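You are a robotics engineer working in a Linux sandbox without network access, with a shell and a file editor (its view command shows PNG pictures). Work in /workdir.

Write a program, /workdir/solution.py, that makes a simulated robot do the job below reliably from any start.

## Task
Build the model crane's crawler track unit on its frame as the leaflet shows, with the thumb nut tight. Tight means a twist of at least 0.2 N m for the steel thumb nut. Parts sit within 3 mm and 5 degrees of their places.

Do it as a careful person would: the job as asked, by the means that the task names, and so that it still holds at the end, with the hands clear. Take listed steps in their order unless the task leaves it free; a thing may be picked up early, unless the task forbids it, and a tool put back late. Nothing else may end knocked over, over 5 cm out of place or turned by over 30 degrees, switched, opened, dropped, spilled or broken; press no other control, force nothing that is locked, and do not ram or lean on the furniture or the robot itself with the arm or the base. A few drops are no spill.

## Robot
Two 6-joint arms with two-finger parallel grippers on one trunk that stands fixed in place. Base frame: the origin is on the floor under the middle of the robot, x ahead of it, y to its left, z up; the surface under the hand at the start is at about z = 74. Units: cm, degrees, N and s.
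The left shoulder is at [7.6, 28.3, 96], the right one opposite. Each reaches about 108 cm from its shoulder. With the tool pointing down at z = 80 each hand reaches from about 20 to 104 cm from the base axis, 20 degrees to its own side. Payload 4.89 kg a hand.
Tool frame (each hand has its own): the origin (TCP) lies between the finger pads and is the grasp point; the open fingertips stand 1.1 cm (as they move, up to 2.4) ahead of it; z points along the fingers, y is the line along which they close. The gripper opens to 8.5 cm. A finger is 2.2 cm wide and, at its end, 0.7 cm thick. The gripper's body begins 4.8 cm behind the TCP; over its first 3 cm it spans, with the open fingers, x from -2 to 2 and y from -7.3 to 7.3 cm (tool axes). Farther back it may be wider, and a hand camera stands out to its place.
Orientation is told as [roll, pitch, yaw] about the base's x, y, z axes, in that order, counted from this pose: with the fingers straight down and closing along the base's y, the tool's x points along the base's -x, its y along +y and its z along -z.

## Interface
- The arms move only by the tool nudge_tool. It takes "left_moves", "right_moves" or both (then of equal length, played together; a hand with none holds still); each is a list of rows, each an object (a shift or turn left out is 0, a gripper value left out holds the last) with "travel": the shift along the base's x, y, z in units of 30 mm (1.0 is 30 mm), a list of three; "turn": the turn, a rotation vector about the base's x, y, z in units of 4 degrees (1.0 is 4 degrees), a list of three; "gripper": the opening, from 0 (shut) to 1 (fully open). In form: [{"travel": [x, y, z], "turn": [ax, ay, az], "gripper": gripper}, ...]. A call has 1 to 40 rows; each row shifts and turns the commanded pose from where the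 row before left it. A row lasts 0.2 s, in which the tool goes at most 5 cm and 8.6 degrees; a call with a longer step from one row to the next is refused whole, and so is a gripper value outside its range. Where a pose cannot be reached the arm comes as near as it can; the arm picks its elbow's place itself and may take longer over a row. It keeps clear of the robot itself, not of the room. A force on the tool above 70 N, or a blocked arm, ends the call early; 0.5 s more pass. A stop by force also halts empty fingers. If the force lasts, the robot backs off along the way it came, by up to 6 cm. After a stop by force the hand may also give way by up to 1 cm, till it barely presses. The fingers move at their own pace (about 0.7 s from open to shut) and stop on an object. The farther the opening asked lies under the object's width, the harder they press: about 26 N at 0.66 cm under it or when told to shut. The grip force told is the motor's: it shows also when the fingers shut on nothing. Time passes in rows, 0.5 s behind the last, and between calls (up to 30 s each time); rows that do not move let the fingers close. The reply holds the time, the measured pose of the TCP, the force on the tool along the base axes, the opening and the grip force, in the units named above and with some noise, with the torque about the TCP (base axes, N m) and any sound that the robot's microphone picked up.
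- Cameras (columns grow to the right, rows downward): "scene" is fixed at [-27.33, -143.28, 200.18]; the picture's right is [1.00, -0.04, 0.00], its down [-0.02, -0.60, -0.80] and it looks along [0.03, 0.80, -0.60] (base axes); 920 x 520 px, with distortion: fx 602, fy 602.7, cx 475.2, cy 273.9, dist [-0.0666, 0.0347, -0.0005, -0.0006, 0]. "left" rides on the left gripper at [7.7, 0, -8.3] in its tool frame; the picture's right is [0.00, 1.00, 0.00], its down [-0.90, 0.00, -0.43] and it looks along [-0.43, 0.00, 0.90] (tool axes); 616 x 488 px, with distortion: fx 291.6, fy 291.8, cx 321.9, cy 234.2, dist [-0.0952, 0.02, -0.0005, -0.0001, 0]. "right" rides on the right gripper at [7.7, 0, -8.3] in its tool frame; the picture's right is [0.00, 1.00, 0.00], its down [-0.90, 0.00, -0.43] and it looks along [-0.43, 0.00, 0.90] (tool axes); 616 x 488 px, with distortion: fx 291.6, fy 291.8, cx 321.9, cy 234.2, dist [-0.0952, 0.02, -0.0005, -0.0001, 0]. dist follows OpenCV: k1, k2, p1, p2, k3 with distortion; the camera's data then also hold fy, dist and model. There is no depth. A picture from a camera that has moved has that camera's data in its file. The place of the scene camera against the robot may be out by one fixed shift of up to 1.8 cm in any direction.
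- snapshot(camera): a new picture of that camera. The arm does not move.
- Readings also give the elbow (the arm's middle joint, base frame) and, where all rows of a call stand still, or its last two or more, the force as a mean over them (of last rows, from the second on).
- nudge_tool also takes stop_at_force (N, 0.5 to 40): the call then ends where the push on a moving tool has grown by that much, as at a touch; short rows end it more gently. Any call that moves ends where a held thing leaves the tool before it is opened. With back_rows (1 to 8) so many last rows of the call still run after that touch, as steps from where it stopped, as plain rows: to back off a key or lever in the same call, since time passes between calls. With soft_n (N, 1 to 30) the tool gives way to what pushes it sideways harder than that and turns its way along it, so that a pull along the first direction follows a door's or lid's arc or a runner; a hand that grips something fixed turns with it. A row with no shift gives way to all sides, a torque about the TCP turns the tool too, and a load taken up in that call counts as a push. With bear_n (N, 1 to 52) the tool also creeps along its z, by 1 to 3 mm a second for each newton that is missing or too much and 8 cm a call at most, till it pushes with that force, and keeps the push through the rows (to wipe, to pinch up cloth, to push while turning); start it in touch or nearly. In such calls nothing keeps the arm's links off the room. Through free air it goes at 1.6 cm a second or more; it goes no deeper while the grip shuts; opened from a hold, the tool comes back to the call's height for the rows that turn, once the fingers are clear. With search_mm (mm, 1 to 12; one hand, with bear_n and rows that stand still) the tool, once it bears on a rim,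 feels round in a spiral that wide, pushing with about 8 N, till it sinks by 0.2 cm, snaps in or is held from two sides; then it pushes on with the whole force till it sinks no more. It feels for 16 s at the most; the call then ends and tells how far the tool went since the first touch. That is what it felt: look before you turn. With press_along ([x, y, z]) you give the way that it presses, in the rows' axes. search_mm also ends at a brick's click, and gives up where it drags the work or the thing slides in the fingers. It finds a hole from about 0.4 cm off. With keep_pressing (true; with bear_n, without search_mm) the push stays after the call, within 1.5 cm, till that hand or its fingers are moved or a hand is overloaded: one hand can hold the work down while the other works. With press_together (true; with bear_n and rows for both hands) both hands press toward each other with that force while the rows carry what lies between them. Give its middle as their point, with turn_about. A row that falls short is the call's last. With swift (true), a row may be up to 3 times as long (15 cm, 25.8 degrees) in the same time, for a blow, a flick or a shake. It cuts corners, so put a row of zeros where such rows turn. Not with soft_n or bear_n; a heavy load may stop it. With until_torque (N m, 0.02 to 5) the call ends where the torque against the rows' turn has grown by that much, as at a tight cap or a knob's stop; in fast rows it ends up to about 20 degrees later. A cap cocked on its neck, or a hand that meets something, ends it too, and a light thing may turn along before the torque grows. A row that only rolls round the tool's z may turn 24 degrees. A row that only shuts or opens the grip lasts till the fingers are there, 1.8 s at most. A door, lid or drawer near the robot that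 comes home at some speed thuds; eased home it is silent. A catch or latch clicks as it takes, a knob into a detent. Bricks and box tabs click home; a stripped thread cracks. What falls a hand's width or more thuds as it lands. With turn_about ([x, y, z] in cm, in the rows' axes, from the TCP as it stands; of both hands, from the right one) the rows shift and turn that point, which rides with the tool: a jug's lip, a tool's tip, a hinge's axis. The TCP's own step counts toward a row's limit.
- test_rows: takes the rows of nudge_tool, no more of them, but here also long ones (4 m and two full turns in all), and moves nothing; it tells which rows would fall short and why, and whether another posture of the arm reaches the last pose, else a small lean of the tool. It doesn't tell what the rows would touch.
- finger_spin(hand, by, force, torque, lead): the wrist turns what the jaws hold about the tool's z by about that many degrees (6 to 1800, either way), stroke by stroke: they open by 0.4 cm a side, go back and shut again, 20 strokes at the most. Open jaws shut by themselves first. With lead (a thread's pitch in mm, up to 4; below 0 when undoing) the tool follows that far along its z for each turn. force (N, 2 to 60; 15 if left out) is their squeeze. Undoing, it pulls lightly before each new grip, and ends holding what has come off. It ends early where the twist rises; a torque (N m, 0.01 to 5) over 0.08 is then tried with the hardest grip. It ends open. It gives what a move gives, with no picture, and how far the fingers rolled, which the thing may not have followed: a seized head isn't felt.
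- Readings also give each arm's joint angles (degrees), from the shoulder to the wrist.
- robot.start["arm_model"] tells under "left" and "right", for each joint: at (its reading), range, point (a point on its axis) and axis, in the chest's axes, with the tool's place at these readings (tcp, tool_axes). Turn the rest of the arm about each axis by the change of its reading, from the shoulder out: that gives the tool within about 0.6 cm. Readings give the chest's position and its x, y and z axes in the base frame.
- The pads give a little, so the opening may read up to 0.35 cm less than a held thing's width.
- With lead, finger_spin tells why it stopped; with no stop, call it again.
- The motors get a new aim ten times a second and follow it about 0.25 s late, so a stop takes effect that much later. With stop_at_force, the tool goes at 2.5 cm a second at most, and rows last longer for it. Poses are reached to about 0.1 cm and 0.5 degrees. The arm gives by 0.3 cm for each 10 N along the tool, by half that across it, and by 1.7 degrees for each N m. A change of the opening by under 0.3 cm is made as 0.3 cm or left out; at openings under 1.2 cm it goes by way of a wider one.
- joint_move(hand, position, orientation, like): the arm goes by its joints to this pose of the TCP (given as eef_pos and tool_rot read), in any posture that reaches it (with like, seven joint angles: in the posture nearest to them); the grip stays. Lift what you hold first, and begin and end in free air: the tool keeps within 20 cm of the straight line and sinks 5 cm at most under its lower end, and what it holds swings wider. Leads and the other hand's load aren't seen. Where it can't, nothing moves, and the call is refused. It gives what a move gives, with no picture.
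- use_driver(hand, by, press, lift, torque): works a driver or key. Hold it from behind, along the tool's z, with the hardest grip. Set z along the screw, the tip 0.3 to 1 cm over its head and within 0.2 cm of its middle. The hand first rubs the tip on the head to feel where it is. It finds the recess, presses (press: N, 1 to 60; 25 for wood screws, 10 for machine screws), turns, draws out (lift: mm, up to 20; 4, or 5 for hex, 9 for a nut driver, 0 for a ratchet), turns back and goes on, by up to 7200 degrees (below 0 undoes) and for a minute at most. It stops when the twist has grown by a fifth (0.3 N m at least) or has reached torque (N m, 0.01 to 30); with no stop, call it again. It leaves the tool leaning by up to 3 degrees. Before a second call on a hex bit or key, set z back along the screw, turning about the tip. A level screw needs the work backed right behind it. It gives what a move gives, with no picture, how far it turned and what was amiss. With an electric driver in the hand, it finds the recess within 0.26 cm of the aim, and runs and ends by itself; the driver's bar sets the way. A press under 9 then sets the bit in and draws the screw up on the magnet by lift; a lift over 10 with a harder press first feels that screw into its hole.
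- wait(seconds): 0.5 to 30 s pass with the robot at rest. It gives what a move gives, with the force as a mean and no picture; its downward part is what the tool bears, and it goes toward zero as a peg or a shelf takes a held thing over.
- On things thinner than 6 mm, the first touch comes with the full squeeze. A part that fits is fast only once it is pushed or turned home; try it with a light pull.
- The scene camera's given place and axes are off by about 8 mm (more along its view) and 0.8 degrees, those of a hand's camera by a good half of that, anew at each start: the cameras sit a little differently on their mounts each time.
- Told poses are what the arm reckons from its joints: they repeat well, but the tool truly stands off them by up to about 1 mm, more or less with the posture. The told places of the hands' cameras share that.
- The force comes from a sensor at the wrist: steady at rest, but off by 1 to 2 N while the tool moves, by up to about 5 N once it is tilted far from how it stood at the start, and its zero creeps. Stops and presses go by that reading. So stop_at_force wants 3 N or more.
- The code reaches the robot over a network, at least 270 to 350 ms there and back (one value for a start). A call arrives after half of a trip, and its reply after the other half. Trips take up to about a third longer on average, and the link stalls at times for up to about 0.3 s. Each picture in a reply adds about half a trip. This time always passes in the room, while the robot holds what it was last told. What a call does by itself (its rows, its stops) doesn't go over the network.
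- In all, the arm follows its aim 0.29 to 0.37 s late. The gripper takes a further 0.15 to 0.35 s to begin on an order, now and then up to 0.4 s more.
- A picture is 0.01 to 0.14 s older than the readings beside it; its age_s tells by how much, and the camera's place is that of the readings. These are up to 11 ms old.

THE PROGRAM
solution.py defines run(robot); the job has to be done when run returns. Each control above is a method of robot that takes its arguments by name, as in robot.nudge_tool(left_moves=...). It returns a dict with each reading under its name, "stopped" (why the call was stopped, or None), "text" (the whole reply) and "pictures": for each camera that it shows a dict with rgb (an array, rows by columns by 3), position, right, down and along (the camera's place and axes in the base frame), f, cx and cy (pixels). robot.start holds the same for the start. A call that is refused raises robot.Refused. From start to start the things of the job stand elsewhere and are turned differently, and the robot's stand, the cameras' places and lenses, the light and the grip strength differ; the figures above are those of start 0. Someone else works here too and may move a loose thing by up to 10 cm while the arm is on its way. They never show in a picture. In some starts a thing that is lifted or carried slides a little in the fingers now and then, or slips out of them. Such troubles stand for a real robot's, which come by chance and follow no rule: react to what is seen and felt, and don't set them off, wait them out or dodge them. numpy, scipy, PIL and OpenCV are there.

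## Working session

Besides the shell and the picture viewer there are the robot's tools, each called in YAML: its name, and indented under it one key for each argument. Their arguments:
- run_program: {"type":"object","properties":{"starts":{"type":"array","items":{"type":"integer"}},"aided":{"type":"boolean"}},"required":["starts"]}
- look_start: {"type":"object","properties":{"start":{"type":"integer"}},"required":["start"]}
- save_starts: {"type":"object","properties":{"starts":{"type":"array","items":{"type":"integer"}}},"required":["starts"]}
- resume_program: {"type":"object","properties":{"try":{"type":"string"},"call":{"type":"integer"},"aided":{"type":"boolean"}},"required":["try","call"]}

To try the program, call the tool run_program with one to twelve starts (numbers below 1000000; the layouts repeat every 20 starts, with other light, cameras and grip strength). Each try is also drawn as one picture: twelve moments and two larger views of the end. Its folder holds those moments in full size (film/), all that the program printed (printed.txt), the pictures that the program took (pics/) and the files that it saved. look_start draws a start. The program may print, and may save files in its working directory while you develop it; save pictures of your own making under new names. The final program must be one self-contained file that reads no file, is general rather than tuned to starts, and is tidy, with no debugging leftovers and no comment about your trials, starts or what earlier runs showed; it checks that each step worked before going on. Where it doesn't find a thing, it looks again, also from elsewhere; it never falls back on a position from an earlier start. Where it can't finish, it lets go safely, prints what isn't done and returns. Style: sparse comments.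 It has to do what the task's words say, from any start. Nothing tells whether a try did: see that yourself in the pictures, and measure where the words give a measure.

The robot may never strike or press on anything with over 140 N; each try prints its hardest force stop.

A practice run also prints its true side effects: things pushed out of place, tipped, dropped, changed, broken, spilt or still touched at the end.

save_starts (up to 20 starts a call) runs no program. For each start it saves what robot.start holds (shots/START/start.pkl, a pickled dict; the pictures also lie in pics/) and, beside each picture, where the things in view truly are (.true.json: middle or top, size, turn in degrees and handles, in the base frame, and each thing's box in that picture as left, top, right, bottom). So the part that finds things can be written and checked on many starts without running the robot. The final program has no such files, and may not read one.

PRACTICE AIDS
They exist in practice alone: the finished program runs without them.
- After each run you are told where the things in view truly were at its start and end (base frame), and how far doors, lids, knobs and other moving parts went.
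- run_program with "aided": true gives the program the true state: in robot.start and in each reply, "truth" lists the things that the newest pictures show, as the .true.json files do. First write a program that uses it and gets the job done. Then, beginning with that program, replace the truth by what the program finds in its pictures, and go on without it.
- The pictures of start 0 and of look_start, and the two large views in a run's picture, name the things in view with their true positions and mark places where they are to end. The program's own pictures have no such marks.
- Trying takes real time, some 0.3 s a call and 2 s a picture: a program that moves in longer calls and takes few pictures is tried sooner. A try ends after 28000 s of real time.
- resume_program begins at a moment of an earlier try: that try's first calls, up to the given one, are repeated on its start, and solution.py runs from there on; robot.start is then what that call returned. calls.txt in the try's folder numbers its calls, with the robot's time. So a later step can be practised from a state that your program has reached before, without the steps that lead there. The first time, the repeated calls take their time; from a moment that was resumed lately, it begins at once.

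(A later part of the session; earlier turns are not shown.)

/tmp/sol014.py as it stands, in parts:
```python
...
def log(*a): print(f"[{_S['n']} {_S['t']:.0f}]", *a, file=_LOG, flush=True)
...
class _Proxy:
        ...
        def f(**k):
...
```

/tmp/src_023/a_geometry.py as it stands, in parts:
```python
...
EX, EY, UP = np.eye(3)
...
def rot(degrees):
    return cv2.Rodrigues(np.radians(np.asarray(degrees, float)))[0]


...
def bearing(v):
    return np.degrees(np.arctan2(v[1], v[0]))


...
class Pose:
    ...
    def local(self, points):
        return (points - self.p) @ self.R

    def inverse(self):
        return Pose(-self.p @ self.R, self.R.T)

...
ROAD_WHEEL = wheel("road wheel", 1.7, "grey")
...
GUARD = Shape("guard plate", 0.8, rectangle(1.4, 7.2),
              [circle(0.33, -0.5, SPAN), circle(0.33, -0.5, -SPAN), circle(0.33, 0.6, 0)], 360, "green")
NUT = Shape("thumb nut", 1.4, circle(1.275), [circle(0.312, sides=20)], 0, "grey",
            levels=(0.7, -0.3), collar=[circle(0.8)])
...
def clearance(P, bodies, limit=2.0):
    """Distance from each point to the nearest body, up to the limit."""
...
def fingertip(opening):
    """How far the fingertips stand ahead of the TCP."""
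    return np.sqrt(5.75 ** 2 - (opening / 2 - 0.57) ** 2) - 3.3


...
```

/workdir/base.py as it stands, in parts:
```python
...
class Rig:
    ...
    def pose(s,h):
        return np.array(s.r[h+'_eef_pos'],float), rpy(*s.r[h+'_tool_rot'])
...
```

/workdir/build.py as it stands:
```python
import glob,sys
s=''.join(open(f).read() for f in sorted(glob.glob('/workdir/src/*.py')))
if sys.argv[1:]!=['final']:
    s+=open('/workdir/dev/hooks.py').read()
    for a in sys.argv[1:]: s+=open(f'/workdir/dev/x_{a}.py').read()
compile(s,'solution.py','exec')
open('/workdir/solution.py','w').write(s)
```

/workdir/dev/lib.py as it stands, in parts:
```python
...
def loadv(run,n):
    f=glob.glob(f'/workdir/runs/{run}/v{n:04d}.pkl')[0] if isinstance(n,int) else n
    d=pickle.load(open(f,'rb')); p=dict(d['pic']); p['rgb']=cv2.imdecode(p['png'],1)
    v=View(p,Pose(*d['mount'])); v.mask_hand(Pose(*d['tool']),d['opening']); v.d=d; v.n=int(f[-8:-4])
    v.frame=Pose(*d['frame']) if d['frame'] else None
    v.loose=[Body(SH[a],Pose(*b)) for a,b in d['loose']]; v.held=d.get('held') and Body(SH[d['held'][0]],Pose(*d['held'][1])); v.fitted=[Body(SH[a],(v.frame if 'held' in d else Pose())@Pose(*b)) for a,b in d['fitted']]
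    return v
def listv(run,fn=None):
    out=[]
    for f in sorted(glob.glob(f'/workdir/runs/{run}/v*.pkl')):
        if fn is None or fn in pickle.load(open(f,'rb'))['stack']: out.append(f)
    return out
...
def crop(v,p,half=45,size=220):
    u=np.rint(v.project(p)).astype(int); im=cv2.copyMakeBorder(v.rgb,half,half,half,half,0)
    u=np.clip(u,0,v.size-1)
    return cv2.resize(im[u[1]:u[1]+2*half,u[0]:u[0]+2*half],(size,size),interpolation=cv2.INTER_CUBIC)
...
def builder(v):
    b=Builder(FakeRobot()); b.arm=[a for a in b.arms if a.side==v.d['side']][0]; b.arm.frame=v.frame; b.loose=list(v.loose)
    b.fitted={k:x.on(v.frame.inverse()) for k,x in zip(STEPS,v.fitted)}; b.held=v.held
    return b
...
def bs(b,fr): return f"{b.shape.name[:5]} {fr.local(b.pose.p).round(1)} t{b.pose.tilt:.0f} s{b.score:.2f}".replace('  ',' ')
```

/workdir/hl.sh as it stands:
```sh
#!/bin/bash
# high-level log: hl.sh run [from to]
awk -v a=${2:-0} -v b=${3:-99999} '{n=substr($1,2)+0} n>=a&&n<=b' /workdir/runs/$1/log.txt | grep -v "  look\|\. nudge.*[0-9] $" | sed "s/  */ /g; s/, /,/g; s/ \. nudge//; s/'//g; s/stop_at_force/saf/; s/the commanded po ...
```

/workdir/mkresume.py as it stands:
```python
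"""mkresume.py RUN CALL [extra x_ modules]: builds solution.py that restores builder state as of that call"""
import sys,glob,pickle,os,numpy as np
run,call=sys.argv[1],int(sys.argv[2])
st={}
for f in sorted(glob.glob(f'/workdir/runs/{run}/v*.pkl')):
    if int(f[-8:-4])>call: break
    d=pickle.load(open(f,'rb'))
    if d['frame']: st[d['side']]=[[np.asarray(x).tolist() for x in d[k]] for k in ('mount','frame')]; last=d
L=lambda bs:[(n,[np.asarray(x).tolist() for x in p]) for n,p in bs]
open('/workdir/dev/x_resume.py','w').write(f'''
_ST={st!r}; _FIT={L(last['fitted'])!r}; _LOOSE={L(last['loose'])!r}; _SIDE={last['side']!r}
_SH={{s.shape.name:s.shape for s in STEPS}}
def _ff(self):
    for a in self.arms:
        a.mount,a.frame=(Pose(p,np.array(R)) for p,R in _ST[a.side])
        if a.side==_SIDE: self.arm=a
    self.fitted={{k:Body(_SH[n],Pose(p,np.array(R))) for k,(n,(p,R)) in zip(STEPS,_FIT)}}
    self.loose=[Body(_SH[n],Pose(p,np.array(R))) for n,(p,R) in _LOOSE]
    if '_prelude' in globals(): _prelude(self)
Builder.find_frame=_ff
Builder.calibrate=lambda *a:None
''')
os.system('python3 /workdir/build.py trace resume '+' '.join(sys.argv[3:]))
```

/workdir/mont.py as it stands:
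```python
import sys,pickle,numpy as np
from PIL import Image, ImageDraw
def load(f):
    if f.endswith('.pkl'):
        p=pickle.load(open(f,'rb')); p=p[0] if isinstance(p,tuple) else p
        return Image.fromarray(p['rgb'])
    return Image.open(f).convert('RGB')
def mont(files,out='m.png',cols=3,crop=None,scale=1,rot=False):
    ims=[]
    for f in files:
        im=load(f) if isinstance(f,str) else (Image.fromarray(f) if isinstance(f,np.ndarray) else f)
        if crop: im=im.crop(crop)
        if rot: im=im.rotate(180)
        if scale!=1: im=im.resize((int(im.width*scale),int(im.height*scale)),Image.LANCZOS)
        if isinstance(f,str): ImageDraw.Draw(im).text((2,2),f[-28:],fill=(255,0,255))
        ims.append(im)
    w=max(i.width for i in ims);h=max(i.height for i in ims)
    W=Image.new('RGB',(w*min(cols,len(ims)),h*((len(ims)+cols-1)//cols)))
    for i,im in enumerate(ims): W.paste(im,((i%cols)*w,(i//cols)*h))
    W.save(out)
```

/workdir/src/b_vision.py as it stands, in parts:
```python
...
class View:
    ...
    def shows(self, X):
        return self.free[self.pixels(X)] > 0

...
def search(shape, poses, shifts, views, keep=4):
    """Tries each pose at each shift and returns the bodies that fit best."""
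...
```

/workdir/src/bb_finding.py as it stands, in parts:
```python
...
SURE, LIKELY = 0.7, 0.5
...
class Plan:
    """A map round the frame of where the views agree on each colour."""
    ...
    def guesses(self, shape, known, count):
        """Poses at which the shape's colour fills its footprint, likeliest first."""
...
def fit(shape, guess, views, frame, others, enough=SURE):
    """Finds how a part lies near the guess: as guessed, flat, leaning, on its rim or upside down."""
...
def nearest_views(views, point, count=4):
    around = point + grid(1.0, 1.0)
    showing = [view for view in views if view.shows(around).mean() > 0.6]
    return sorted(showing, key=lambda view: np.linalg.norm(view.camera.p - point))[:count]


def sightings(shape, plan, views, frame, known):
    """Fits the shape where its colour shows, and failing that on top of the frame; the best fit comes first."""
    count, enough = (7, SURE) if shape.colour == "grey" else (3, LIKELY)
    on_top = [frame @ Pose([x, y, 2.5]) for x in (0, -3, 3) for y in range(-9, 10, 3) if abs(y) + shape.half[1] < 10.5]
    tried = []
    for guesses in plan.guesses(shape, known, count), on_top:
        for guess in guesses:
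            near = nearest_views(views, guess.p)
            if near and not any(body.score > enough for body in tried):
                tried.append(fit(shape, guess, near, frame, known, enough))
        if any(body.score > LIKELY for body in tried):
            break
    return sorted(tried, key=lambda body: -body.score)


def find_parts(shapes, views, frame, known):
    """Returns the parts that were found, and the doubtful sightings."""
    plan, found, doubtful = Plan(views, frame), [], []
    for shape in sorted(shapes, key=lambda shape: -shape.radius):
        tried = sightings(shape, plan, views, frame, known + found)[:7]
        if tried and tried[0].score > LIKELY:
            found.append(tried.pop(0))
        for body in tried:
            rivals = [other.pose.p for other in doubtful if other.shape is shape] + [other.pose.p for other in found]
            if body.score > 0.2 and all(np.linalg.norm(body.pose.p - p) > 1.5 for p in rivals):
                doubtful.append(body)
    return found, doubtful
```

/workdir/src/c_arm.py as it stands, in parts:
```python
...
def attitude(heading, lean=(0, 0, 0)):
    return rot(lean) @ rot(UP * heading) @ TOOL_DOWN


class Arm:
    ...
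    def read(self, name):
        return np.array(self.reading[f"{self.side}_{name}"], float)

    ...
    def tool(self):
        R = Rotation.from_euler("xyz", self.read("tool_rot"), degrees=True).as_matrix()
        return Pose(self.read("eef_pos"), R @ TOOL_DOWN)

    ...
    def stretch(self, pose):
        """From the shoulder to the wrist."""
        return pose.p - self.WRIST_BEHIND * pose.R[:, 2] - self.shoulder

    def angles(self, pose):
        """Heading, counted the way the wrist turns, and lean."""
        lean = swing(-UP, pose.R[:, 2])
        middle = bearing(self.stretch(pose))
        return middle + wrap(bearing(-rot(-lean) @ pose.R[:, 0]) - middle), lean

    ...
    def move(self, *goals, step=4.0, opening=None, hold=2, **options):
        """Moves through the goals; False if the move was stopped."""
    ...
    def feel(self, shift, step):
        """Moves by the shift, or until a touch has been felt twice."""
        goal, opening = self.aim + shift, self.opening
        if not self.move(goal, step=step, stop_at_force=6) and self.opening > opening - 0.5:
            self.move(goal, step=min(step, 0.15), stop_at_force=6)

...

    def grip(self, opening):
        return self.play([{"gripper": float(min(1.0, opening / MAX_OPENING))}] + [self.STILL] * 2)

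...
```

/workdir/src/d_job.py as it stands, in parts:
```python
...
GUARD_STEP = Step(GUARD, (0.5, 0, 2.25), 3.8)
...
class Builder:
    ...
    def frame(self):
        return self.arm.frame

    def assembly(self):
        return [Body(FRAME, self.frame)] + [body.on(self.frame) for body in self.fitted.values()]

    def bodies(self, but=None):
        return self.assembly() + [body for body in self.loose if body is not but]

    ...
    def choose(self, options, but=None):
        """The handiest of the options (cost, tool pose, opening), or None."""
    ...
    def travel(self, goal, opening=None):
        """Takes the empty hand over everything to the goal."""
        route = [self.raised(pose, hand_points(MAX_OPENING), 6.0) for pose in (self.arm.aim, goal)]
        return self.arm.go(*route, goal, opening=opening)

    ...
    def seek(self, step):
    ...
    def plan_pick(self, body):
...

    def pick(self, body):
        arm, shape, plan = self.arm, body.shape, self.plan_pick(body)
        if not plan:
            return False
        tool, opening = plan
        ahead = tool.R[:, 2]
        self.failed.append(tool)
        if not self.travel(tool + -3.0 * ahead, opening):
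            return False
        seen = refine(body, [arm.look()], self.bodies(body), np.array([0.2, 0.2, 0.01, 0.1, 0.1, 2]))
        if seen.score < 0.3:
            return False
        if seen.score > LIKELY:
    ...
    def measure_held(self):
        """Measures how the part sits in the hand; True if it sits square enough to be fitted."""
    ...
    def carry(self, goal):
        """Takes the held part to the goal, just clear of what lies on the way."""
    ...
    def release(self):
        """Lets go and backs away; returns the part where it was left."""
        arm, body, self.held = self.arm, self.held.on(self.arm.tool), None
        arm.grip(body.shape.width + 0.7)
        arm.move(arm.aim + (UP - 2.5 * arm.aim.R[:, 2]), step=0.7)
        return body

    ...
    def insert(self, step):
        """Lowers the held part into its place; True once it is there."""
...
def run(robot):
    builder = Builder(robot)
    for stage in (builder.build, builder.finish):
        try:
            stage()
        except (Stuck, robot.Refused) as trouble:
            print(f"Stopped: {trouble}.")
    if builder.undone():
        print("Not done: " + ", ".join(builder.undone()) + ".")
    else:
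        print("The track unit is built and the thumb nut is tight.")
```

```bash
cd /workdir/dev && cat > w7.py <<'E'
from lib import *
ims=[]
for run,n,sh in (('026_start82',194,ROAD_WHEEL),('026_start85',557,GUARD)):
    v=loadv(run,n); b=builder(v); g=[x for x in b.loose if x.shape is sh][0]; print(bs(g,b.frame),g.pose.R[:,2])
    ims.append(crop(v,g.pose.p,150 if sh.is_long else 90,350))
top=np.hstack(ims)
run='026_start81'
vs=[loadv(run,f) for f in listv(run) if 543<int(f[-8:-4])<=640 ]
vs=[v for v in vs if 'survey' in v.d['stack']]
p=np.array([56.6,0.6,76.7])
c=[crop(v,p,30,140) for v in vs if v.shows(p)][:10]
cv2.imwrite('../m.png',np.vstack([top,np.hstack(c[:5]),np.hstack(c[5:10])])[...,::-1])
b=builder(vs[0])
for s in (vs[:9],vs[9:18]):
    plan=Plan(s,b.frame); d=np.linalg.norm((plan.points-p)[...,:2],axis=-1)
    print('share',plan.share['grey'][d<1.3].mean(),[b.frame.local(g.p).round(1)[:2].tolist() for g in plan.guesses(NUT,b.assembly(),7)])
    print(bs(fit(NUT,Pose(p),nearest_views(s,p),b.frame,b.assembly()),b.frame))
E
python3 w7.py
```

```text
road [-0.9 1.2 1.8] t63 s1.00 [-0.412 -0.79   0.454]
guard [ 4.3 -3.1 0.2] t17 s1.00 [ 0.296 -0.002  0.955]
share 0.1711087459397893 [[-8.2, -3.2], [-8.2, 0.4], [-8.2, 2.6], [17.6, -40.2], [-9.0, -1.6], [18.0, -22.6], [-8.4, 4.8]]
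thumb [-5.9 -5.9 0.6] t90 s0.67
share 0.17823220894268837 [[-8.1, -3.6], [-8.1, 1.0], [-8.1, -1.4], [-8.1, 3.2], [12.1, 32.4], [17.9, -22.4], [-8.3, 5.4]]
thumb [-5.9 -6.  0.7] t90 s0.64
```

View /workdir/m.png

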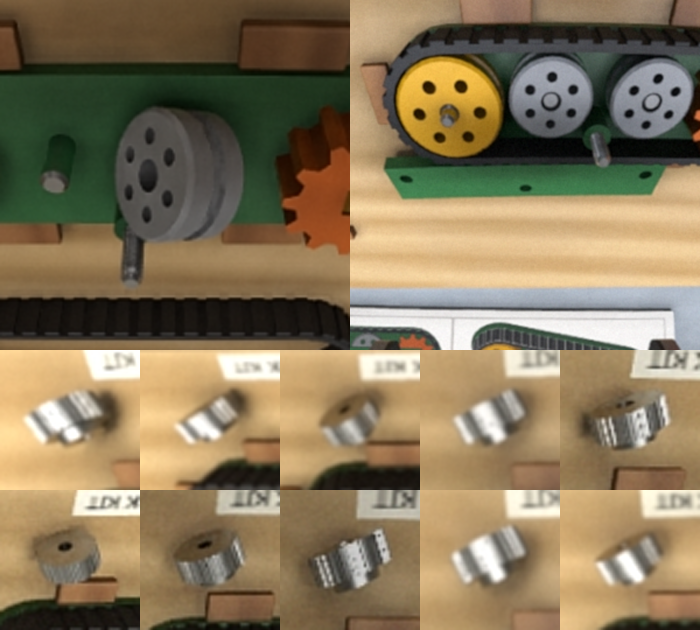

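```bash
cd /workdir && python3 - <<'E'
p='src/bb_finding.py'; s=open(p).read()
s=s.replace('count, enough = (7, SURE) if','count, enough = (16, SURE) if').replace("known + found)[:7]","known + found)[:5]")
open(p,'w').write(s)
p='src/d_job.py'; s=open(p).read()
s=s.replace('''    def pick(self, body):
        arm, shape, plan = self.arm, body.shape, self.plan_pick(body)
        if not plan:
            return False
''','''    def drag(self, body):
        """Draws a hemmed-in part into the open, with the shut fingertips on its top."""
        arm, hull = self.arm, body.pose(body.shape.hull)
        ways = [rot(UP * a) @ EX for a in range(0, 360, 30)]
        way = max(ways, key=lambda way: clearance(hull + way, self.bodies(body)).mean())
        rise = hull[:, 2].max() - body.pose.p[2]
        top = body.pose.p + UP * (rise + fingertip(0))
        plan = self.choose([(0, Pose(top, attitude(heading)), 0) for heading in range(0, 360, 30)], body)
        if plan and self.travel(plan[0] + UP, 0):
            arm.feel(UP * -(1 + rise), 0.15)
            arm.move(arm.aim + 3 * way, step=0.2, stop_at_force=15)
            body.pose = body.pose + (arm.tool.p - top) * (1, 1, 0)
            arm.move(arm.aim + UP * 3, step=0.7)

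    def pick(self, body):
        arm, shape, plan = self.arm, body.shape, self.plan_pick(body)
        if not plan:
            self.drag(body)
            return False
''')
open(p,'w').write(s)
E
cd dev; python3 - <<'E'
from lib import *
vs=[loadv('026_start81',f) for f in listv('026_start81','survey') if 543<int(f[-8:-4])<=640]; b=builder(vs[0])
for s in vs[:9],vs[9:18]:
    t=time.time(); f,d=find_parts([NUT],s,b.frame,b.assembly()); print(round(time.time()-t),[bs(x,b.frame) for x in f+d])
E
cd ..; cat > dev/x_nosurvey.py <<'E'
_sv=Builder.survey
def _sv2(self,*a):
    Builder.survey=_sv
Builder.survey=_sv2
def _tight(self): self.tight = True
Builder.tighten = _tight
E
cat > dev/x_hem.py <<'E'
def _prelude(self):
    body = self.seek(GUARD_STEP); self.loose.insert(0, body)
    if not self.plan_pick(body): return
    self.pick(body); self.measure_held()
    goal = self.frame @ Pose([5.6, 0, 0.3]) @ self.held.pose.inverse()
    if abs(self.arm.angles(goal)[0] - bearing(self.arm.stretch(goal))) > 125: goal = self.frame @ Pose([5.6, 0, 0.3], rot(UP * 180)) @ self.held.pose.inverse()
    self.carry(goal); self.arm.move(goal, step=0.3); b = self.release()
    t = Pose(self.frame([9, 0, -0.3 + fingertip(0)]), attitude(0))
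    self.travel(t + UP * 3, 0); self.arm.move(t, step=0.5); self.arm.move(t + EX * -2.5, step=0.15, stop_at_force=4)
    self.arm.move(t + UP * 3, step=0.5); b.pose = b.pose + -EX; self.loose.insert(0, b)
E
python3 mkresume.py 026_start82 186 nosurvey
```

```text
25 ['thumb [-5.9 -5.9 0.6] t90 s0.66', 'thumb [-8.4 0.2 0.9] t75 s0.41', 'thumb [ 15.1 -36.3 -0.7] t58 s0.38', 'thumb [ 17.4 -19.4 -0.8] t55 s0.37']
26 ['thumb [-5.9 -6.  0.7] t90 s0.59', 'thumb [-8.4 3.9 0.9] t89 s0.52', 'thumb [ 15.4 -36.3 -0.7] t55 s0.44', 'thumb [-8.5 -4.  0.6] t62 s0.37']
```

resume_program:
  try: "026_start82"
  call: 186

```text
start 82: the program ran to its end; ended at 835 s after 151 calls; force stops 0; side effects: none; picture: runs/027_start82/film.png
truly, at the start (base frame, cm): drive sprocket middle [52.2, 36.0, 76.2], turned 68.0 degrees; idler wheel middle [74.5, -1.4, 75.8], turned 103.0 degrees; road wheel middle [46.6, 18.3, 75.6], turned 91.0 degrees; road wheel middle [47.3, 7.5, 75.6], turned -15.0 degrees; crawler track middle [68.0, 11.5, 76.2], turned -90.0 degrees; guard plate middle [62.0, -5.3, 76.4], turned 0.0 degrees; steel thumb nut middle [55.0, -11.7, 76.0], turned -90.0 degrees; track frame middle [57.5, 11.5, 77.5], turned -90.0 degrees; teal club t-shirt middle [70.1, 53.1, 77.8], its own corners (two of the hem, then the upper outer ends) [[61.9, 54.4, 74.2], [71.1, 55.8, 74.1], [72.0, 43.1, 74.1], [64.5, 60.7, 74.1]], the middle of its top edge [79.1, 47.2, 74.1], 16% lying open; track kit board middle [61.0, 11.5, 75.0], turned -90.0 degrees; track leaflet middle [87.4, 11.4, 87.3], turned -90.0 degrees; teal club t-shirt middle [70.4, -35.7, 77.5], its own corners (two of the hem, then the upper outer ends) [[73.0, -40.0, 74.1], [69.3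, -36.0, 74.1], [72.9, -24.7, 74.1], [73.8, -32.7, 74.1]], the middle of its top edge [72.3, -33.3, 80.6], 16% lying open
truly, at the end (base frame, cm): drive sprocket middle [57.6, 17.8, 76.8], turned 0.0 degrees; idler wheel middle [57.6, 5.2, 76.8], turned 155.0 degrees; road wheel middle [57.1, 9.4, 76.8], turned -171.0 degrees; road wheel middle [57.1, 13.6, 76.8], turned 161.0 degrees; crawler track middle [57.6, 11.5, 76.8], turned -90.0 degrees; guard plate middle [58.0, 11.5, 78.2], turned -90.0 degrees; steel thumb nut middle [58.7, 11.5, 79.9], turned -71.0 degrees; folded club t-shirt middle [39.0, -56.3, 77.1], turned -89.0 degrees; folded club t-shirt middle [39.8, -55.8, 75.0], turned -91.0 degrees; teal club t-shirt middle [70.1, 53.1, 77.8], its own corners (two of the hem, then the upper outer ends) [[61.9, 54.4, 74.2], [71.1, 55.8, 74.1], [72.0, 43.1, 74.1], [64.5, 60.7, 74.1]], the middle of its top edge [79.1, 47.2, 74.1], 16% lying open; teal club t-shirt middle [70.4, -35.7, 77.5], its own corners (two of the hem, then the upper outer ends) [[73.0, -40.0, 74.1], [69.3, -36.0, 74.1], [72.9, -24.7, 74.1], [73.8, -32.7, 74.1]], the middle of its top edge [72.3, -33.3, 80.6], 16% lying open
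The track unit is built and the thumb nut is tight.
```

```bash
cd /workdir && python3 chk.py 027; ./hl.sh 027_start82 0 25 | cut -c1-170 | head -14; ./hl.sh 026_start85 503 519 | grep -n "attempt\|locate" | cut -c1-100; python3 mkresume.py 026_start85 553 nosurvey hem
```

```text
027_start82 R:Np@9 R:L@24 Rw r:L@63 r T G N  | [151 834] cpu 14.55359
[4 496] locate (road [57.13 13.67 76.90] n=[ 0.2 -0.1] yaw=-19.8 s=1.00) -> road [56.57 12.68 77.74] n=[-23.6 -45.2] yaw=-2.8 s=0.97 
[4 496] plan_pick -> None 
[6 506] l {saf: 6} [56.52,12.66,81.93] [0.0,0.1,-30.0] F [0.8,0.2,0.6] M [-0.02,0.13,-0.01] w 0.0 19.6 ["stopped in row 12 (left hand): the force on the tool changed by a
[7 507] l {saf: 6} [56.53,12.65,81.93] [0.0,0.1,-30.0] F [0.5,0.2,0.9] M [-0.02,0.1,-0.01] w 0.0 19.7 ["stopped in row 4 (left hand): the force on the tool changed by as 
[9 514] pick -> False 
[9 514] attempt (step2) -> None 
[13 521] locate (road [53.52 12.65 77.74] n=[-23.6 -45.2] yaw=-2.8 s=0.97) -> road [56.24 11.71 77.60] n=[-34.6 -45.7] yaw=135.3 s=0.81 
[13 521] plan_pick -> ([55.02 10.81 79.04] n=[-28.2 13.6] yaw=-62.2,4.60) 
[15 527] refine pick road [-1.26 0.27 1.69] n=[-33.7 -46.3] yaw=137.7 s=0.92
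[18 534] pick -> True 
[19 534] refine measure_held road [-1.44 0.29 2.46] n=[ 31.6 -47.6] yaw=6.5 s=0.17
[19 534] refine measure_held road [-1.34 0.08 2.03] n=[-37.8 -42.6] yaw=74.5 s=0.85
[19 534] refine measure_held road [-1.34 0.08 2.03] n=[-37.7 -42.6] yaw=74.3 s=0.85
[19 534] refine measure_held road [-1.34 0.08 2.03] n=[-37.7 -42.6] yaw=74.3 s=0.85
7:[503 1260] attempt (step4) -> None cpu33
8:[508 1273] locate (guard plate [ 62.01 -10.27 76.36] n=[0.1 0. ] yaw=89.7 s=0.86) -> guard plate [
19:[519 1297] attempt (step5) -> None 
```

resume_program:
  try: "026_start85"
  call: 553

```text
start 85: the program ran to its end; ended at 2407 s after 424 calls; force stops 0; side effects: none; picture: runs/028_start85/film.png
truly, at the start (base frame, cm): drive sprocket middle [47.6, 16.9, 75.8], turned -176.0 degrees; idler wheel middle [63.2, 21.9, 76.2], turned 46.0 degrees; road wheel middle [64.1, 29.3, 76.2], turned -109.0 degrees; road wheel middle [54.6, 19.2, 76.2], turned 54.0 degrees; crawler track middle [68.0, 6.5, 76.2], turned -90.0 degrees; guard plate middle [62.0, -10.3, 76.4], turned 0.0 degrees; steel thumb nut middle [48.8, 0.3, 76.0], turned -58.0 degrees; track leaflet middle [87.7, -3.8, 87.3], turned -92.0 degrees; teal club t-shirt middle [70.4, -40.7, 77.5], its own corners (two of the hem, then the upper outer ends) [[73.0, -45.0, 74.1], [69.3, -41.0, 74.1], [72.9, -29.7, 74.1], [73.8, -37.7, 74.1]], the middle of its top edge [72.3, -38.3, 80.6], 16% lying open; teal club t-shirt middle [70.1, 48.1, 77.8], its own corners (two of the hem, then the upper outer ends) [[61.9, 49.4, 74.2], [71.1, 50.8, 74.1], [72.0, 38.1, 74.1], [64.5, 55.7, 74.1]], the middle of its top edge [79.1, 42.2, 74.1], 16% lying open; track frame middle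 [57.5, 6.5, 77.5], turned -90.0 degrees; track kit board middle [61.0, 6.5, 75.0], turned -90.0 degrees
truly, at the end (base frame, cm): drive sprocket middle [57.5, 12.8, 76.8], turned 90.0 degrees; idler wheel middle [57.5, 0.2, 76.8], turned -90.0 degrees; road wheel middle [57.0, 4.5, 76.8], turned 120.0 degrees; road wheel middle [57.0, 8.6, 76.8], turned 0.0 degrees; crawler track middle [57.4, 6.5, 76.8], turned -90.0 degrees; guard plate middle [62.6, 3.4, 76.0], turned -90.0 degrees; steel thumb nut middle [48.8, 0.3, 76.0], turned -58.0 degrees; folded club t-shirt middle [39.0, -61.3, 77.1], turned -89.0 degrees; folded club t-shirt middle [39.8, -60.8, 75.0], turned -91.0 degrees; teal club t-shirt middle [70.1, 48.1, 77.8], its own corners (two of the hem, then the upper outer ends) [[61.9, 49.4, 74.2], [71.1, 50.8, 74.1], [72.0, 38.1, 74.1], [64.5, 55.7, 74.1]], the middle of its top edge [79.1, 42.2, 74.1], 16% lying open; teal club t-shirt middle [70.4, -40.7, 77.5], its own corners (two of the hem, then the upper outer ends) [[73.0, -45.0, 74.1], [69.3, -41.0, 74.1], [72.9, -29.7, 74.1], [73.8, -37.7, 74.1]], the middle of its top edge [72.3, -38.3, 80.6], 16% lying open
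truly, parts that move: brown carton back wall turns from 90 (shut) to 0 (open) degrees: 178 at the start, 178 to 178 on the way, 178 at the end; brown carton back bottom flap turns from 90 (shut) to 0 (open) degrees: 0 at the start, 0 to 0 on the way, 0 at the end
Stopped: repeated attempts failed.
Not done: fit the guard plate, fit the thumb nut, tighten the thumb nut.
```

```bash
cd /workdir && python3 chk.py 028; grep -v "  look" runs/028_start85/log.txt | awk '{n=substr($1,2)+0} n>=9&&n<=20' | sed "s/  */ /g; s/, /,/g" | cut -c1-190 | head -14; grep "locate" runs/028_start85/log.txt | sed 's/.*->//' | grep "s=0.[89]" | head -5
```

```text
028_start85 G:NNp@13 G:?VNp@50 G:?VNp@87 G:?VNp@125 G:?VNp@162 G:?VNp@199 G:?VNp@237 G:?VNp@274 G:?VNp@311 G:?VNp@348 G:?VNp@386 G:?VNp@423  | [424 2407] cpu 107.489
[9 1400] . nudge l [61.86,3.43,80.3] [-0.3,-0.1,-90.1] F [-0.3,0.1,0.3] M [-0.02,-0.05,0.0] w 0.0 18.0 
[10 1403] . nudge l {'stop_at_force': 6} [61.9,3.38,79.07] [-0.3,-0.1,-90.1] F [0.1,0.1,1.0] M [-0.06,-0.03,0.0] w 0.0 18.7 ["stopped in row 13 (left hand): the force on the tool changed by 
[11 1405] . nudge l {'stop_at_force': 6} [61.8,3.4,79.05] [-0.3,-0.1,-90.1] F [-0.2,0.1,0.6] M [-0.02,-0.03,0.02] w 0.0 18.6 ["stopped in row 4 (left hand): the force on the tool changed by 
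[12 1410] . nudge l {'stop_at_force': 15} [64.83,3.41,79.02] [0.2,-0.1,-90.1] F [-0.3,0.6,0.2] M [-0.12,-0.04,-0.01] w 0.0 18.5 
[13 1412] . nudge l [64.83,3.41,82.04] [0.2,-0.1,-90.1] F [0.0,0.2,0.5] M [-0.04,0.0,-0.02] w 0.0 18.4 
[13 1412] pick -> False 
[13 1412] attempt (step5) -> None 
[14 1416] . nudge l [69.33,3.37,86.52] [0.2,0.2,-0.3] F [-0.9,0.3,0.3] M [-0.06,-0.13,-0.02] w 8.53 0.0 
[16 1420] . nudge l [64.51,3.42,87.47] [0.3,-24.7,0.0] F [-0.1,-0.4,-0.2] M [0.05,-0.06,0.02] w 8.53 0.2 
[18 1425] . nudge l [65.3,3.83,87.48] [0.3,-20.0,49.8] F [-0.4,0.1,0.1] M [-0.04,-0.01,-0.07] w 8.53 0.1 
[20 1431] . nudge l [65.3,3.02,87.45] [0.2,-19.6,-50.0] F [0.2,-0.3,-0.1] M [0.0,-0.03,0.04] w 8.53 0.1 
 guard plate [61.843  3.432 76.199] n=[16.8 -0.1] yaw=1.1 s=0.96 
 guard plate [61.864  3.435 76.15 ] n=[16.9 -0.1] yaw=1.1 s=0.97 
 guard plate [61.97   3.452 76.121] n=[16.2 -0. ] yaw=0.7 s=0.98 
 guard plate [61.988  3.436 76.114] n=[16.1 -0. ] yaw=0.6 s=0.99 
 guard plate [62.071  3.419 76.078] n=[15.6 -0.1] yaw=0.5 s=0.98 
```

```bash
cd /workdir && python3 - <<'E'
p='src/d_job.py'; s=open(p).read()
s=s.replace('''            arm.move(arm.aim + 3 * way, step=0.2, stop_at_force=15)
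            body.pose = body.pose + (arm.tool.p - top) * (1, 1, 0)
''','''            arm.wipe(3 * way)
            body.pose = body.pose + 1.5 * way
''')
open(p,'w').write(s)
p='src/c_arm.py'; s=open(p).read()
s=s.replace('''    def grip(self, opening):''','''    def wipe(self, shift):
        self.move(self.aim + shift, step=0.2, hold=0, bear_n=5, stop_at_force=20)
        self.aim = self.tool

    def grip(self, opening):''')
open(p,'w').write(s)
E
python3 mkresume.py 026_start85 553 nosurvey
```

```text
(no output)
```

resume_program:
  try: "026_start85"
  call: 553

```text
start 85: the program ran to its end; ended at 1807 s after 171 calls; force stops 0; side effects: none; picture: runs/029_start85/film.png
truly, at the start (base frame, cm): drive sprocket middle [47.6, 16.9, 75.8], turned -176.0 degrees; idler wheel middle [63.2, 21.9, 76.2], turned 46.0 degrees; road wheel middle [64.1, 29.3, 76.2], turned -109.0 degrees; road wheel middle [54.6, 19.2, 76.2], turned 54.0 degrees; crawler track middle [68.0, 6.5, 76.2], turned -90.0 degrees; guard plate middle [62.0, -10.3, 76.4], turned 0.0 degrees; steel thumb nut middle [48.8, 0.3, 76.0], turned -58.0 degrees; track leaflet middle [87.7, -3.8, 87.3], turned -92.0 degrees; teal club t-shirt middle [70.4, -40.7, 77.5], its own corners (two of the hem, then the upper outer ends) [[73.0, -45.0, 74.1], [69.3, -41.0, 74.1], [72.9, -29.7, 74.1], [73.8, -37.7, 74.1]], the middle of its top edge [72.3, -38.3, 80.6], 16% lying open; teal club t-shirt middle [70.1, 48.1, 77.8], its own corners (two of the hem, then the upper outer ends) [[61.9, 49.4, 74.2], [71.1, 50.8, 74.1], [72.0, 38.1, 74.1], [64.5, 55.7, 74.1]], the middle of its top edge [79.1, 42.2, 74.1], 16% lying open; track frame middle [57.5, 6.5, 77.5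], turned -90.0 degrees; track kit board middle [61.0, 6.5, 75.0], turned -90.0 degrees
truly, at the end (base frame, cm): drive sprocket middle [57.4, 12.8, 76.8], turned 90.0 degrees; idler wheel middle [57.4, 0.2, 76.8], turned -89.0 degrees; road wheel middle [57.0, 4.4, 76.8], turned 120.0 degrees; road wheel middle [56.9, 8.6, 76.8], turned 1.0 degrees; crawler track middle [57.3, 6.5, 76.8], turned -90.0 degrees; guard plate middle [57.9, 6.5, 78.2], turned 90.0 degrees; steel thumb nut middle [58.6, 6.5, 79.9], turned -50.0 degrees; folded club t-shirt middle [39.0, -61.3, 77.1], turned -89.0 degrees; folded club t-shirt middle [39.8, -60.8, 75.0], turned -91.0 degrees; teal club t-shirt middle [70.1, 48.1, 77.8], its own corners (two of the hem, then the upper outer ends) [[61.9, 49.4, 74.2], [71.1, 50.8, 74.1], [72.0, 38.1, 74.1], [64.5, 55.7, 74.1]], the middle of its top edge [79.1, 42.2, 74.1], 16% lying open; teal club t-shirt middle [70.4, -40.7, 77.5], its own corners (two of the hem, then the upper outer ends) [[73.0, -45.0, 74.1], [69.3, -41.0, 74.1], [72.9, -29.7, 74.1], [73.8, -37.7, 74.1]], the middle of its top edge [72.3, -38.3, 80.6], 16% lying open
The track unit is built and the thumb nut is tight.
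```

```bash
cd /workdir && python3 chk.py 029; grep "bear_n': 5" runs/029_start85/log.txt | sed "s/  */ /g; s/, /,/g" | cut -c1-330 | head -3; grep "locate" runs/029_start85/log.txt | sed 's/ locate.*->//' | head -8
```

```text
029_start85 G:Np@9 G:D@21 G:?VD@61 G:?Vp@100 G:p@109 G:p@118 G:p@127 G N  | [171 1806] cpu 69.7551
[8 1401] . nudge l {'bear_n': 5,'stop_at_force': 20} [64.83,3.36,78.51] [0.1,0.0,-90.1] F [-2.3,-0.5,4.0] M [0.0,-0.05,0.0] w 0.0 12.5 
[4 1384] guard plate [61.876  3.437 76.133] n=[17.  -0.1] yaw=1.1 s=0.97 
[13 1411] guard plate [64.156  3.4   75.719] n=[0.1 0. ] yaw=-0.2 s=1.00 
[29 1448] guard plate [61.239  3.896 75.916] n=[11.1 -0.1] yaw=179.8 s=-0.07 cpu6
[53 1502] guard plate [64.053  3.764 75.688] n=[0.2 0. ] yaw=-0.2 s=0.99 
[69 1540] guard plate [59.061  7.74  80.029] n=[51.7 -5.9] yaw=138.8 s=0.42 cpu6
[93 1621] guard plate [61.53   6.063 76.991] n=[47.7  2.8] yaw=9.6 s=0.97 
[104 1648] guard plate [62.867  6.254 76.047] n=[ 7.9 -0.2] yaw=-173.1 s=0.96 
[113 1670] guard plate [62.906  6.241 76.019] n=[ 8.  -0.1] yaw=-173.1 s=0.97 
```

```bash
cd /workdir && for rng in "14 21" "54 61" "94 109"; do set -- $rng; grep -v "  look\|attempt\|insert" runs/029_start85/log.txt | awk -v a=$1 -v b=$2 '{n=substr($1,2)+0} n>=a&&n<=b' | sed "s/  */ /g; s/, /,/g; s/ M \[[^]]*\]//; s/guard plate//g; s/\. nudge//; s/stop_at_force/saf/; s/\(\.[0-9][0-9]\)[0-9]/\1/g" | cut -c1-175; done
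```

```text
[14 1417]  l [64.26,6.5,80.71] [-0.1,0.0,-90.1] F [-0.4,0.5,0.7] w 4.03 0.1 
[15 1417] refine pick  [ 6.57 -3.13 -0.21 ] n=[0.2 0. ] yaw=-0.0 s=0.99
[16 1421]  l {'saf': 6} [64.21,6.48,77.72] [-0.1,0.0,-90.1] F [-0.4,0.1,0.2] w 4.03 0.1 
[17 1423]  l [64.12,6.46,77.74] [-0.1,0.0,-90.1] F [-0.1,0.3,0.5] w 4.03 0.1 
[18 1425]  l [64.12,6.47,77.74] [0.0,0.0,-90.1] F [-0.2,0.3,0.2] w 2.81 23.2 
[19 1426]  l [64.12,6.44,78.56] [-0.1,0.1,-90.1] F [-0.5,0.1,-0.9] w 2.81 22.1 
[19 1426] pick -> True 
[20 1426] refine measure_held  [ 6.51 -3.18 0.62 ] n=[0. 0.1] yaw=0.1 s=0.96
[20 1426] HELD  [-3.04 0. 2.01] n=[-0. 0.] yaw=89.9 s=1.00 =>  [-3.13 0.04 2.01 ] n=[-0.1 -0. ] yaw=90.0 s=0.96 True
[20 1426] plan_seat -> [ 0.5 -0. 2.25] n=[-0. -0.] yaw=0.0 
[21 1429]  l [61.53,7.86,82.78] [0.1,-0.1,-90.2] F [0.0,-0.1,0.6] w 0.0 17.2 ['stopped in row 4 (left hand): the held thing left the tool; the commanded pose is now the measur
[21 1429] carry -> False 
[54 1508]  l [64.13,5.3,80.93] [-0.4,-0.1,-90.2] F [-0.3,0.4,0.7] w 4.03 0.1 
[55 1508] refine pick  [ 6.49 -2.78 -0.22] n=[0.2 0. ] yaw=-0.1 s=0.97
[56 1512]  l {'saf': 6} [64.12,5.31,77.95] [-0.4,-0.1,-90.1] F [-0.3,0.2,0.4] w 4.03 0.1 
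[57 1514]  l [64.12,5.31,77.95] [-0.4,-0.1,-90.1] F [-0.1,0.3,0.3] w 4.03 0.0 
[58 1516]  l [64.03,5.24,77.98] [-0.4,0.0,-90.2] F [-1.0,0.9,2.4] w 2.81 22.7 
[59 1518]  l [64.01,5.24,78.74] [-0.4,0.0,-90.1] F [-0.2,0.3,-0.9] w 2.81 22.9 
[59 1518] pick -> True 
[60 1518] refine measure_held  [ 6.43 -2.76 0.55 ] n=[0.1 0.1] yaw=0.0 s=0.98
[60 1518] HELD  [-1.53 0. 2.24] n=[ 0.1 -0.2] yaw=89.8 s=0.99 =>  [-1.49 0.04 2.25] n=[-0.1 -0.3] yaw=90.0 s=0.98 True
[60 1518] plan_seat -> [ 0.5 -0. 2.25] n=[-0. 0.] yaw=0.0 
[61 1520]  l [58.11,8.08,83.37] [-0.3,-0.1,-90.1] F [-0.2,0.2,0.2] w 0.0 17.4 ['stopped in row 8 (left hand): the held thing left the tool; the commanded pose is now the measu
[61 1520] carry -> False 
[94 1628]  l [63.58,9.1,81.79] [-26.2,2.9,-84.6] F [-0.1,0.5,0.5] w 4.0 0.0 
[95 1628] refine pick  [ 3.94 -0.51 1.07] n=[47.7 3. ] yaw=9.1 s=0.93
[96 1632]  l {'saf': 6} [62.19,9.1,79.18] [-26.2,2.9,-84.6] F [-0.1,0.8,0.6] w 4.0 0.1 
[97 1634]  l [62.19,9.1,79.18] [-26.2,2.9,-84.6] F [-0.1,1.0,0.4] w 4.0 0.2 
[98 1636]  l [62.47,9.03,79.45] [-25.9,2.7,-84.7] F [6.1,0.7,6.6] w 0.79 22.9 
[99 1638]  l [62.48,9.04,79.45] [-25.9,2.7,-84.8] F [0.6,0.3,0.4] w 4.03 0.4 
[100 1640]  l [63.77,9.03,82.24] [-26.4,2.7,-84.8] F [0.0,0.3,0.0] w 4.03 0.0 
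[100 1640] pick -> False 
[101 1645]  l [65.85,6.11,87.5] [0.0,-0.2,-0.3] F [-0.3,0.5,0.3] w 8.5 0.1 
[103 1648]  l [61.09,6.11,88.42] [0.2,-25.0,-0.3] F [-0.3,-0.2,-0.3] w 8.5 0.0 
[104 1648] locate ( [61.49 6.04 77.00] n=[47.7 2.9] yaw=8.8 s=0.97) ->  [62.86 6.25 76.04] n=[ 7.9 -0.2] yaw=-173.1 s=0.96 
[104 1648] plan_pick -> ([63.16 6.24 78.17] n=[7.9 0.2] yaw=83.3,3.40) 
[105 1655]  l [63.6,6.24,81.34] [-7.9,1.2,-83.1] F [-0.1,0.5,0.4] w 3.38 0.0 
[106 1655] refine pick  [ 5.32 -0.29 0.12] n=[7.9 0. ] yaw=-173.0 s=0.99
[107 1658]  l {'saf': 6} [63.32,6.26,78.46] [-7.9,1.2,-83.1] F [2.5,0.0,2.2] w 3.35 0.0 
[108 1660]  l [63.32,6.26,78.46] [-7.9,1.2,-83.1] F [2.5,0.2,2.1] w 3.35 0.1 
[109 1662]  l [63.71,6.24,81.85] [-7.9,1.2,-83.1] F [-0.4,0.5,0.2] w 3.46 0.0 
[109 1662] pick -> False 
```

```bash
cd /workdir && python3 - <<'E'
import glob,re,collections
C=collections.Counter(); L=[]
for f in sorted(glob.glob('runs/0[12]*/log.txt')):
    if f[5:8]<'014': continue
    held=None; lines=open(f).read().split('\n')
    for i,l in enumerate(lines):
        m=re.search(r'HELD .*=> ([a-z ]+) \[([^\]]*)\]',l)
        if m: held=(m.group(1).split()[0],[round(float(x),1) for x in m.group(2).split()])
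        if 'pick -> True' in l:
            m=next((re.search(r'HELD .*=> ([a-z ]+) \[([^\]]*)\]',x) for x in lines[i:i+9] if 'HELD' in x),None)
            if m: C[m.group(1).split()[0],abs(float(m.group(2).split()[0]))>1]+=1
        if 'held thing left' in l: L.append((f[5:-8].replace('start',''),l.split()[0][1:],held[0],held[1][0],re.search(r'row \d+',l).group(0)))
print(dict(C)); print(*L)
E
```

```text
{}
('017_30', '154', 'crawler', -0.1, 'row 5') ('017_30', '218', 'guard', 0.0, 'row 6') ('017_30', '279', 'thumb', -0.6, 'row 7') ('019_43', '134', 'road', -0.4, 'row 5') ('019_48', '133', 'road', -0.0, 'row 6') ('019_51', '63', 'drive', 0.0, 'row 12') ('025_77', '79', 'drive', 0.1, 'row 8') ('025_77', '301', 'guard', 0.0, 'row 8') ('026_80', '305', 'guard', 0.6, 'row 4') ('026_81', '134', 'drive', -0.1, 'row 10') ('026_84', '382', 'thumb', 0.0, 'row 3') ('026_84', '396', 'thumb', -0.7, 'row 23') ('029_85', '21', 'guard', -3.1, 'row 4') ('029_85', '61', 'guard', -1.5, 'row 8')
```

```bash
cd /workdir && python3 - <<'E'
p='src/d_job.py'; s=open(p).read()
s=s.replace("except (Stuck, robot.Refused) as trouble:","except (Stuck, robot.Refused, ValueError, cv2.error) as trouble:")
open(p,'w').write(s)
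E
python3 build.py final; awk 'length>120{print FILENAME": "FNR": "length}' solution.py; grep -n "#" solution.py | grep -v -- "-----"; grep -n "open(\|pickle\|print(" solution.py; rm -rf /tmp/src_030; cp -r src /tmp/src_030; cp solution.py /tmp/final_030.py
```

```text
209:    # x, y, top, radius, radius of the bright end face
213:    # x, y, top, half length, half width
282:    # Pad, inner link and outer link, as sections (z, half width, inner y, outer y).
551:        # The table is grey as well, so grey counts only where edges run both ways.
855:SEATED, TIGHT, AMPLE = 0.12, 0.2, 0.3  # N m
1030:                    # Half the edges of a leaning track are black on black.
1181:                # A part on its rim must be open to the hand from its other side too.
1338:            print(f"Stopped: {trouble}.")
1340:        print("Not done: " + ", ".join(builder.undone()) + ".")
1342:        print("The track unit is built and the thumb nut is tight.")
```

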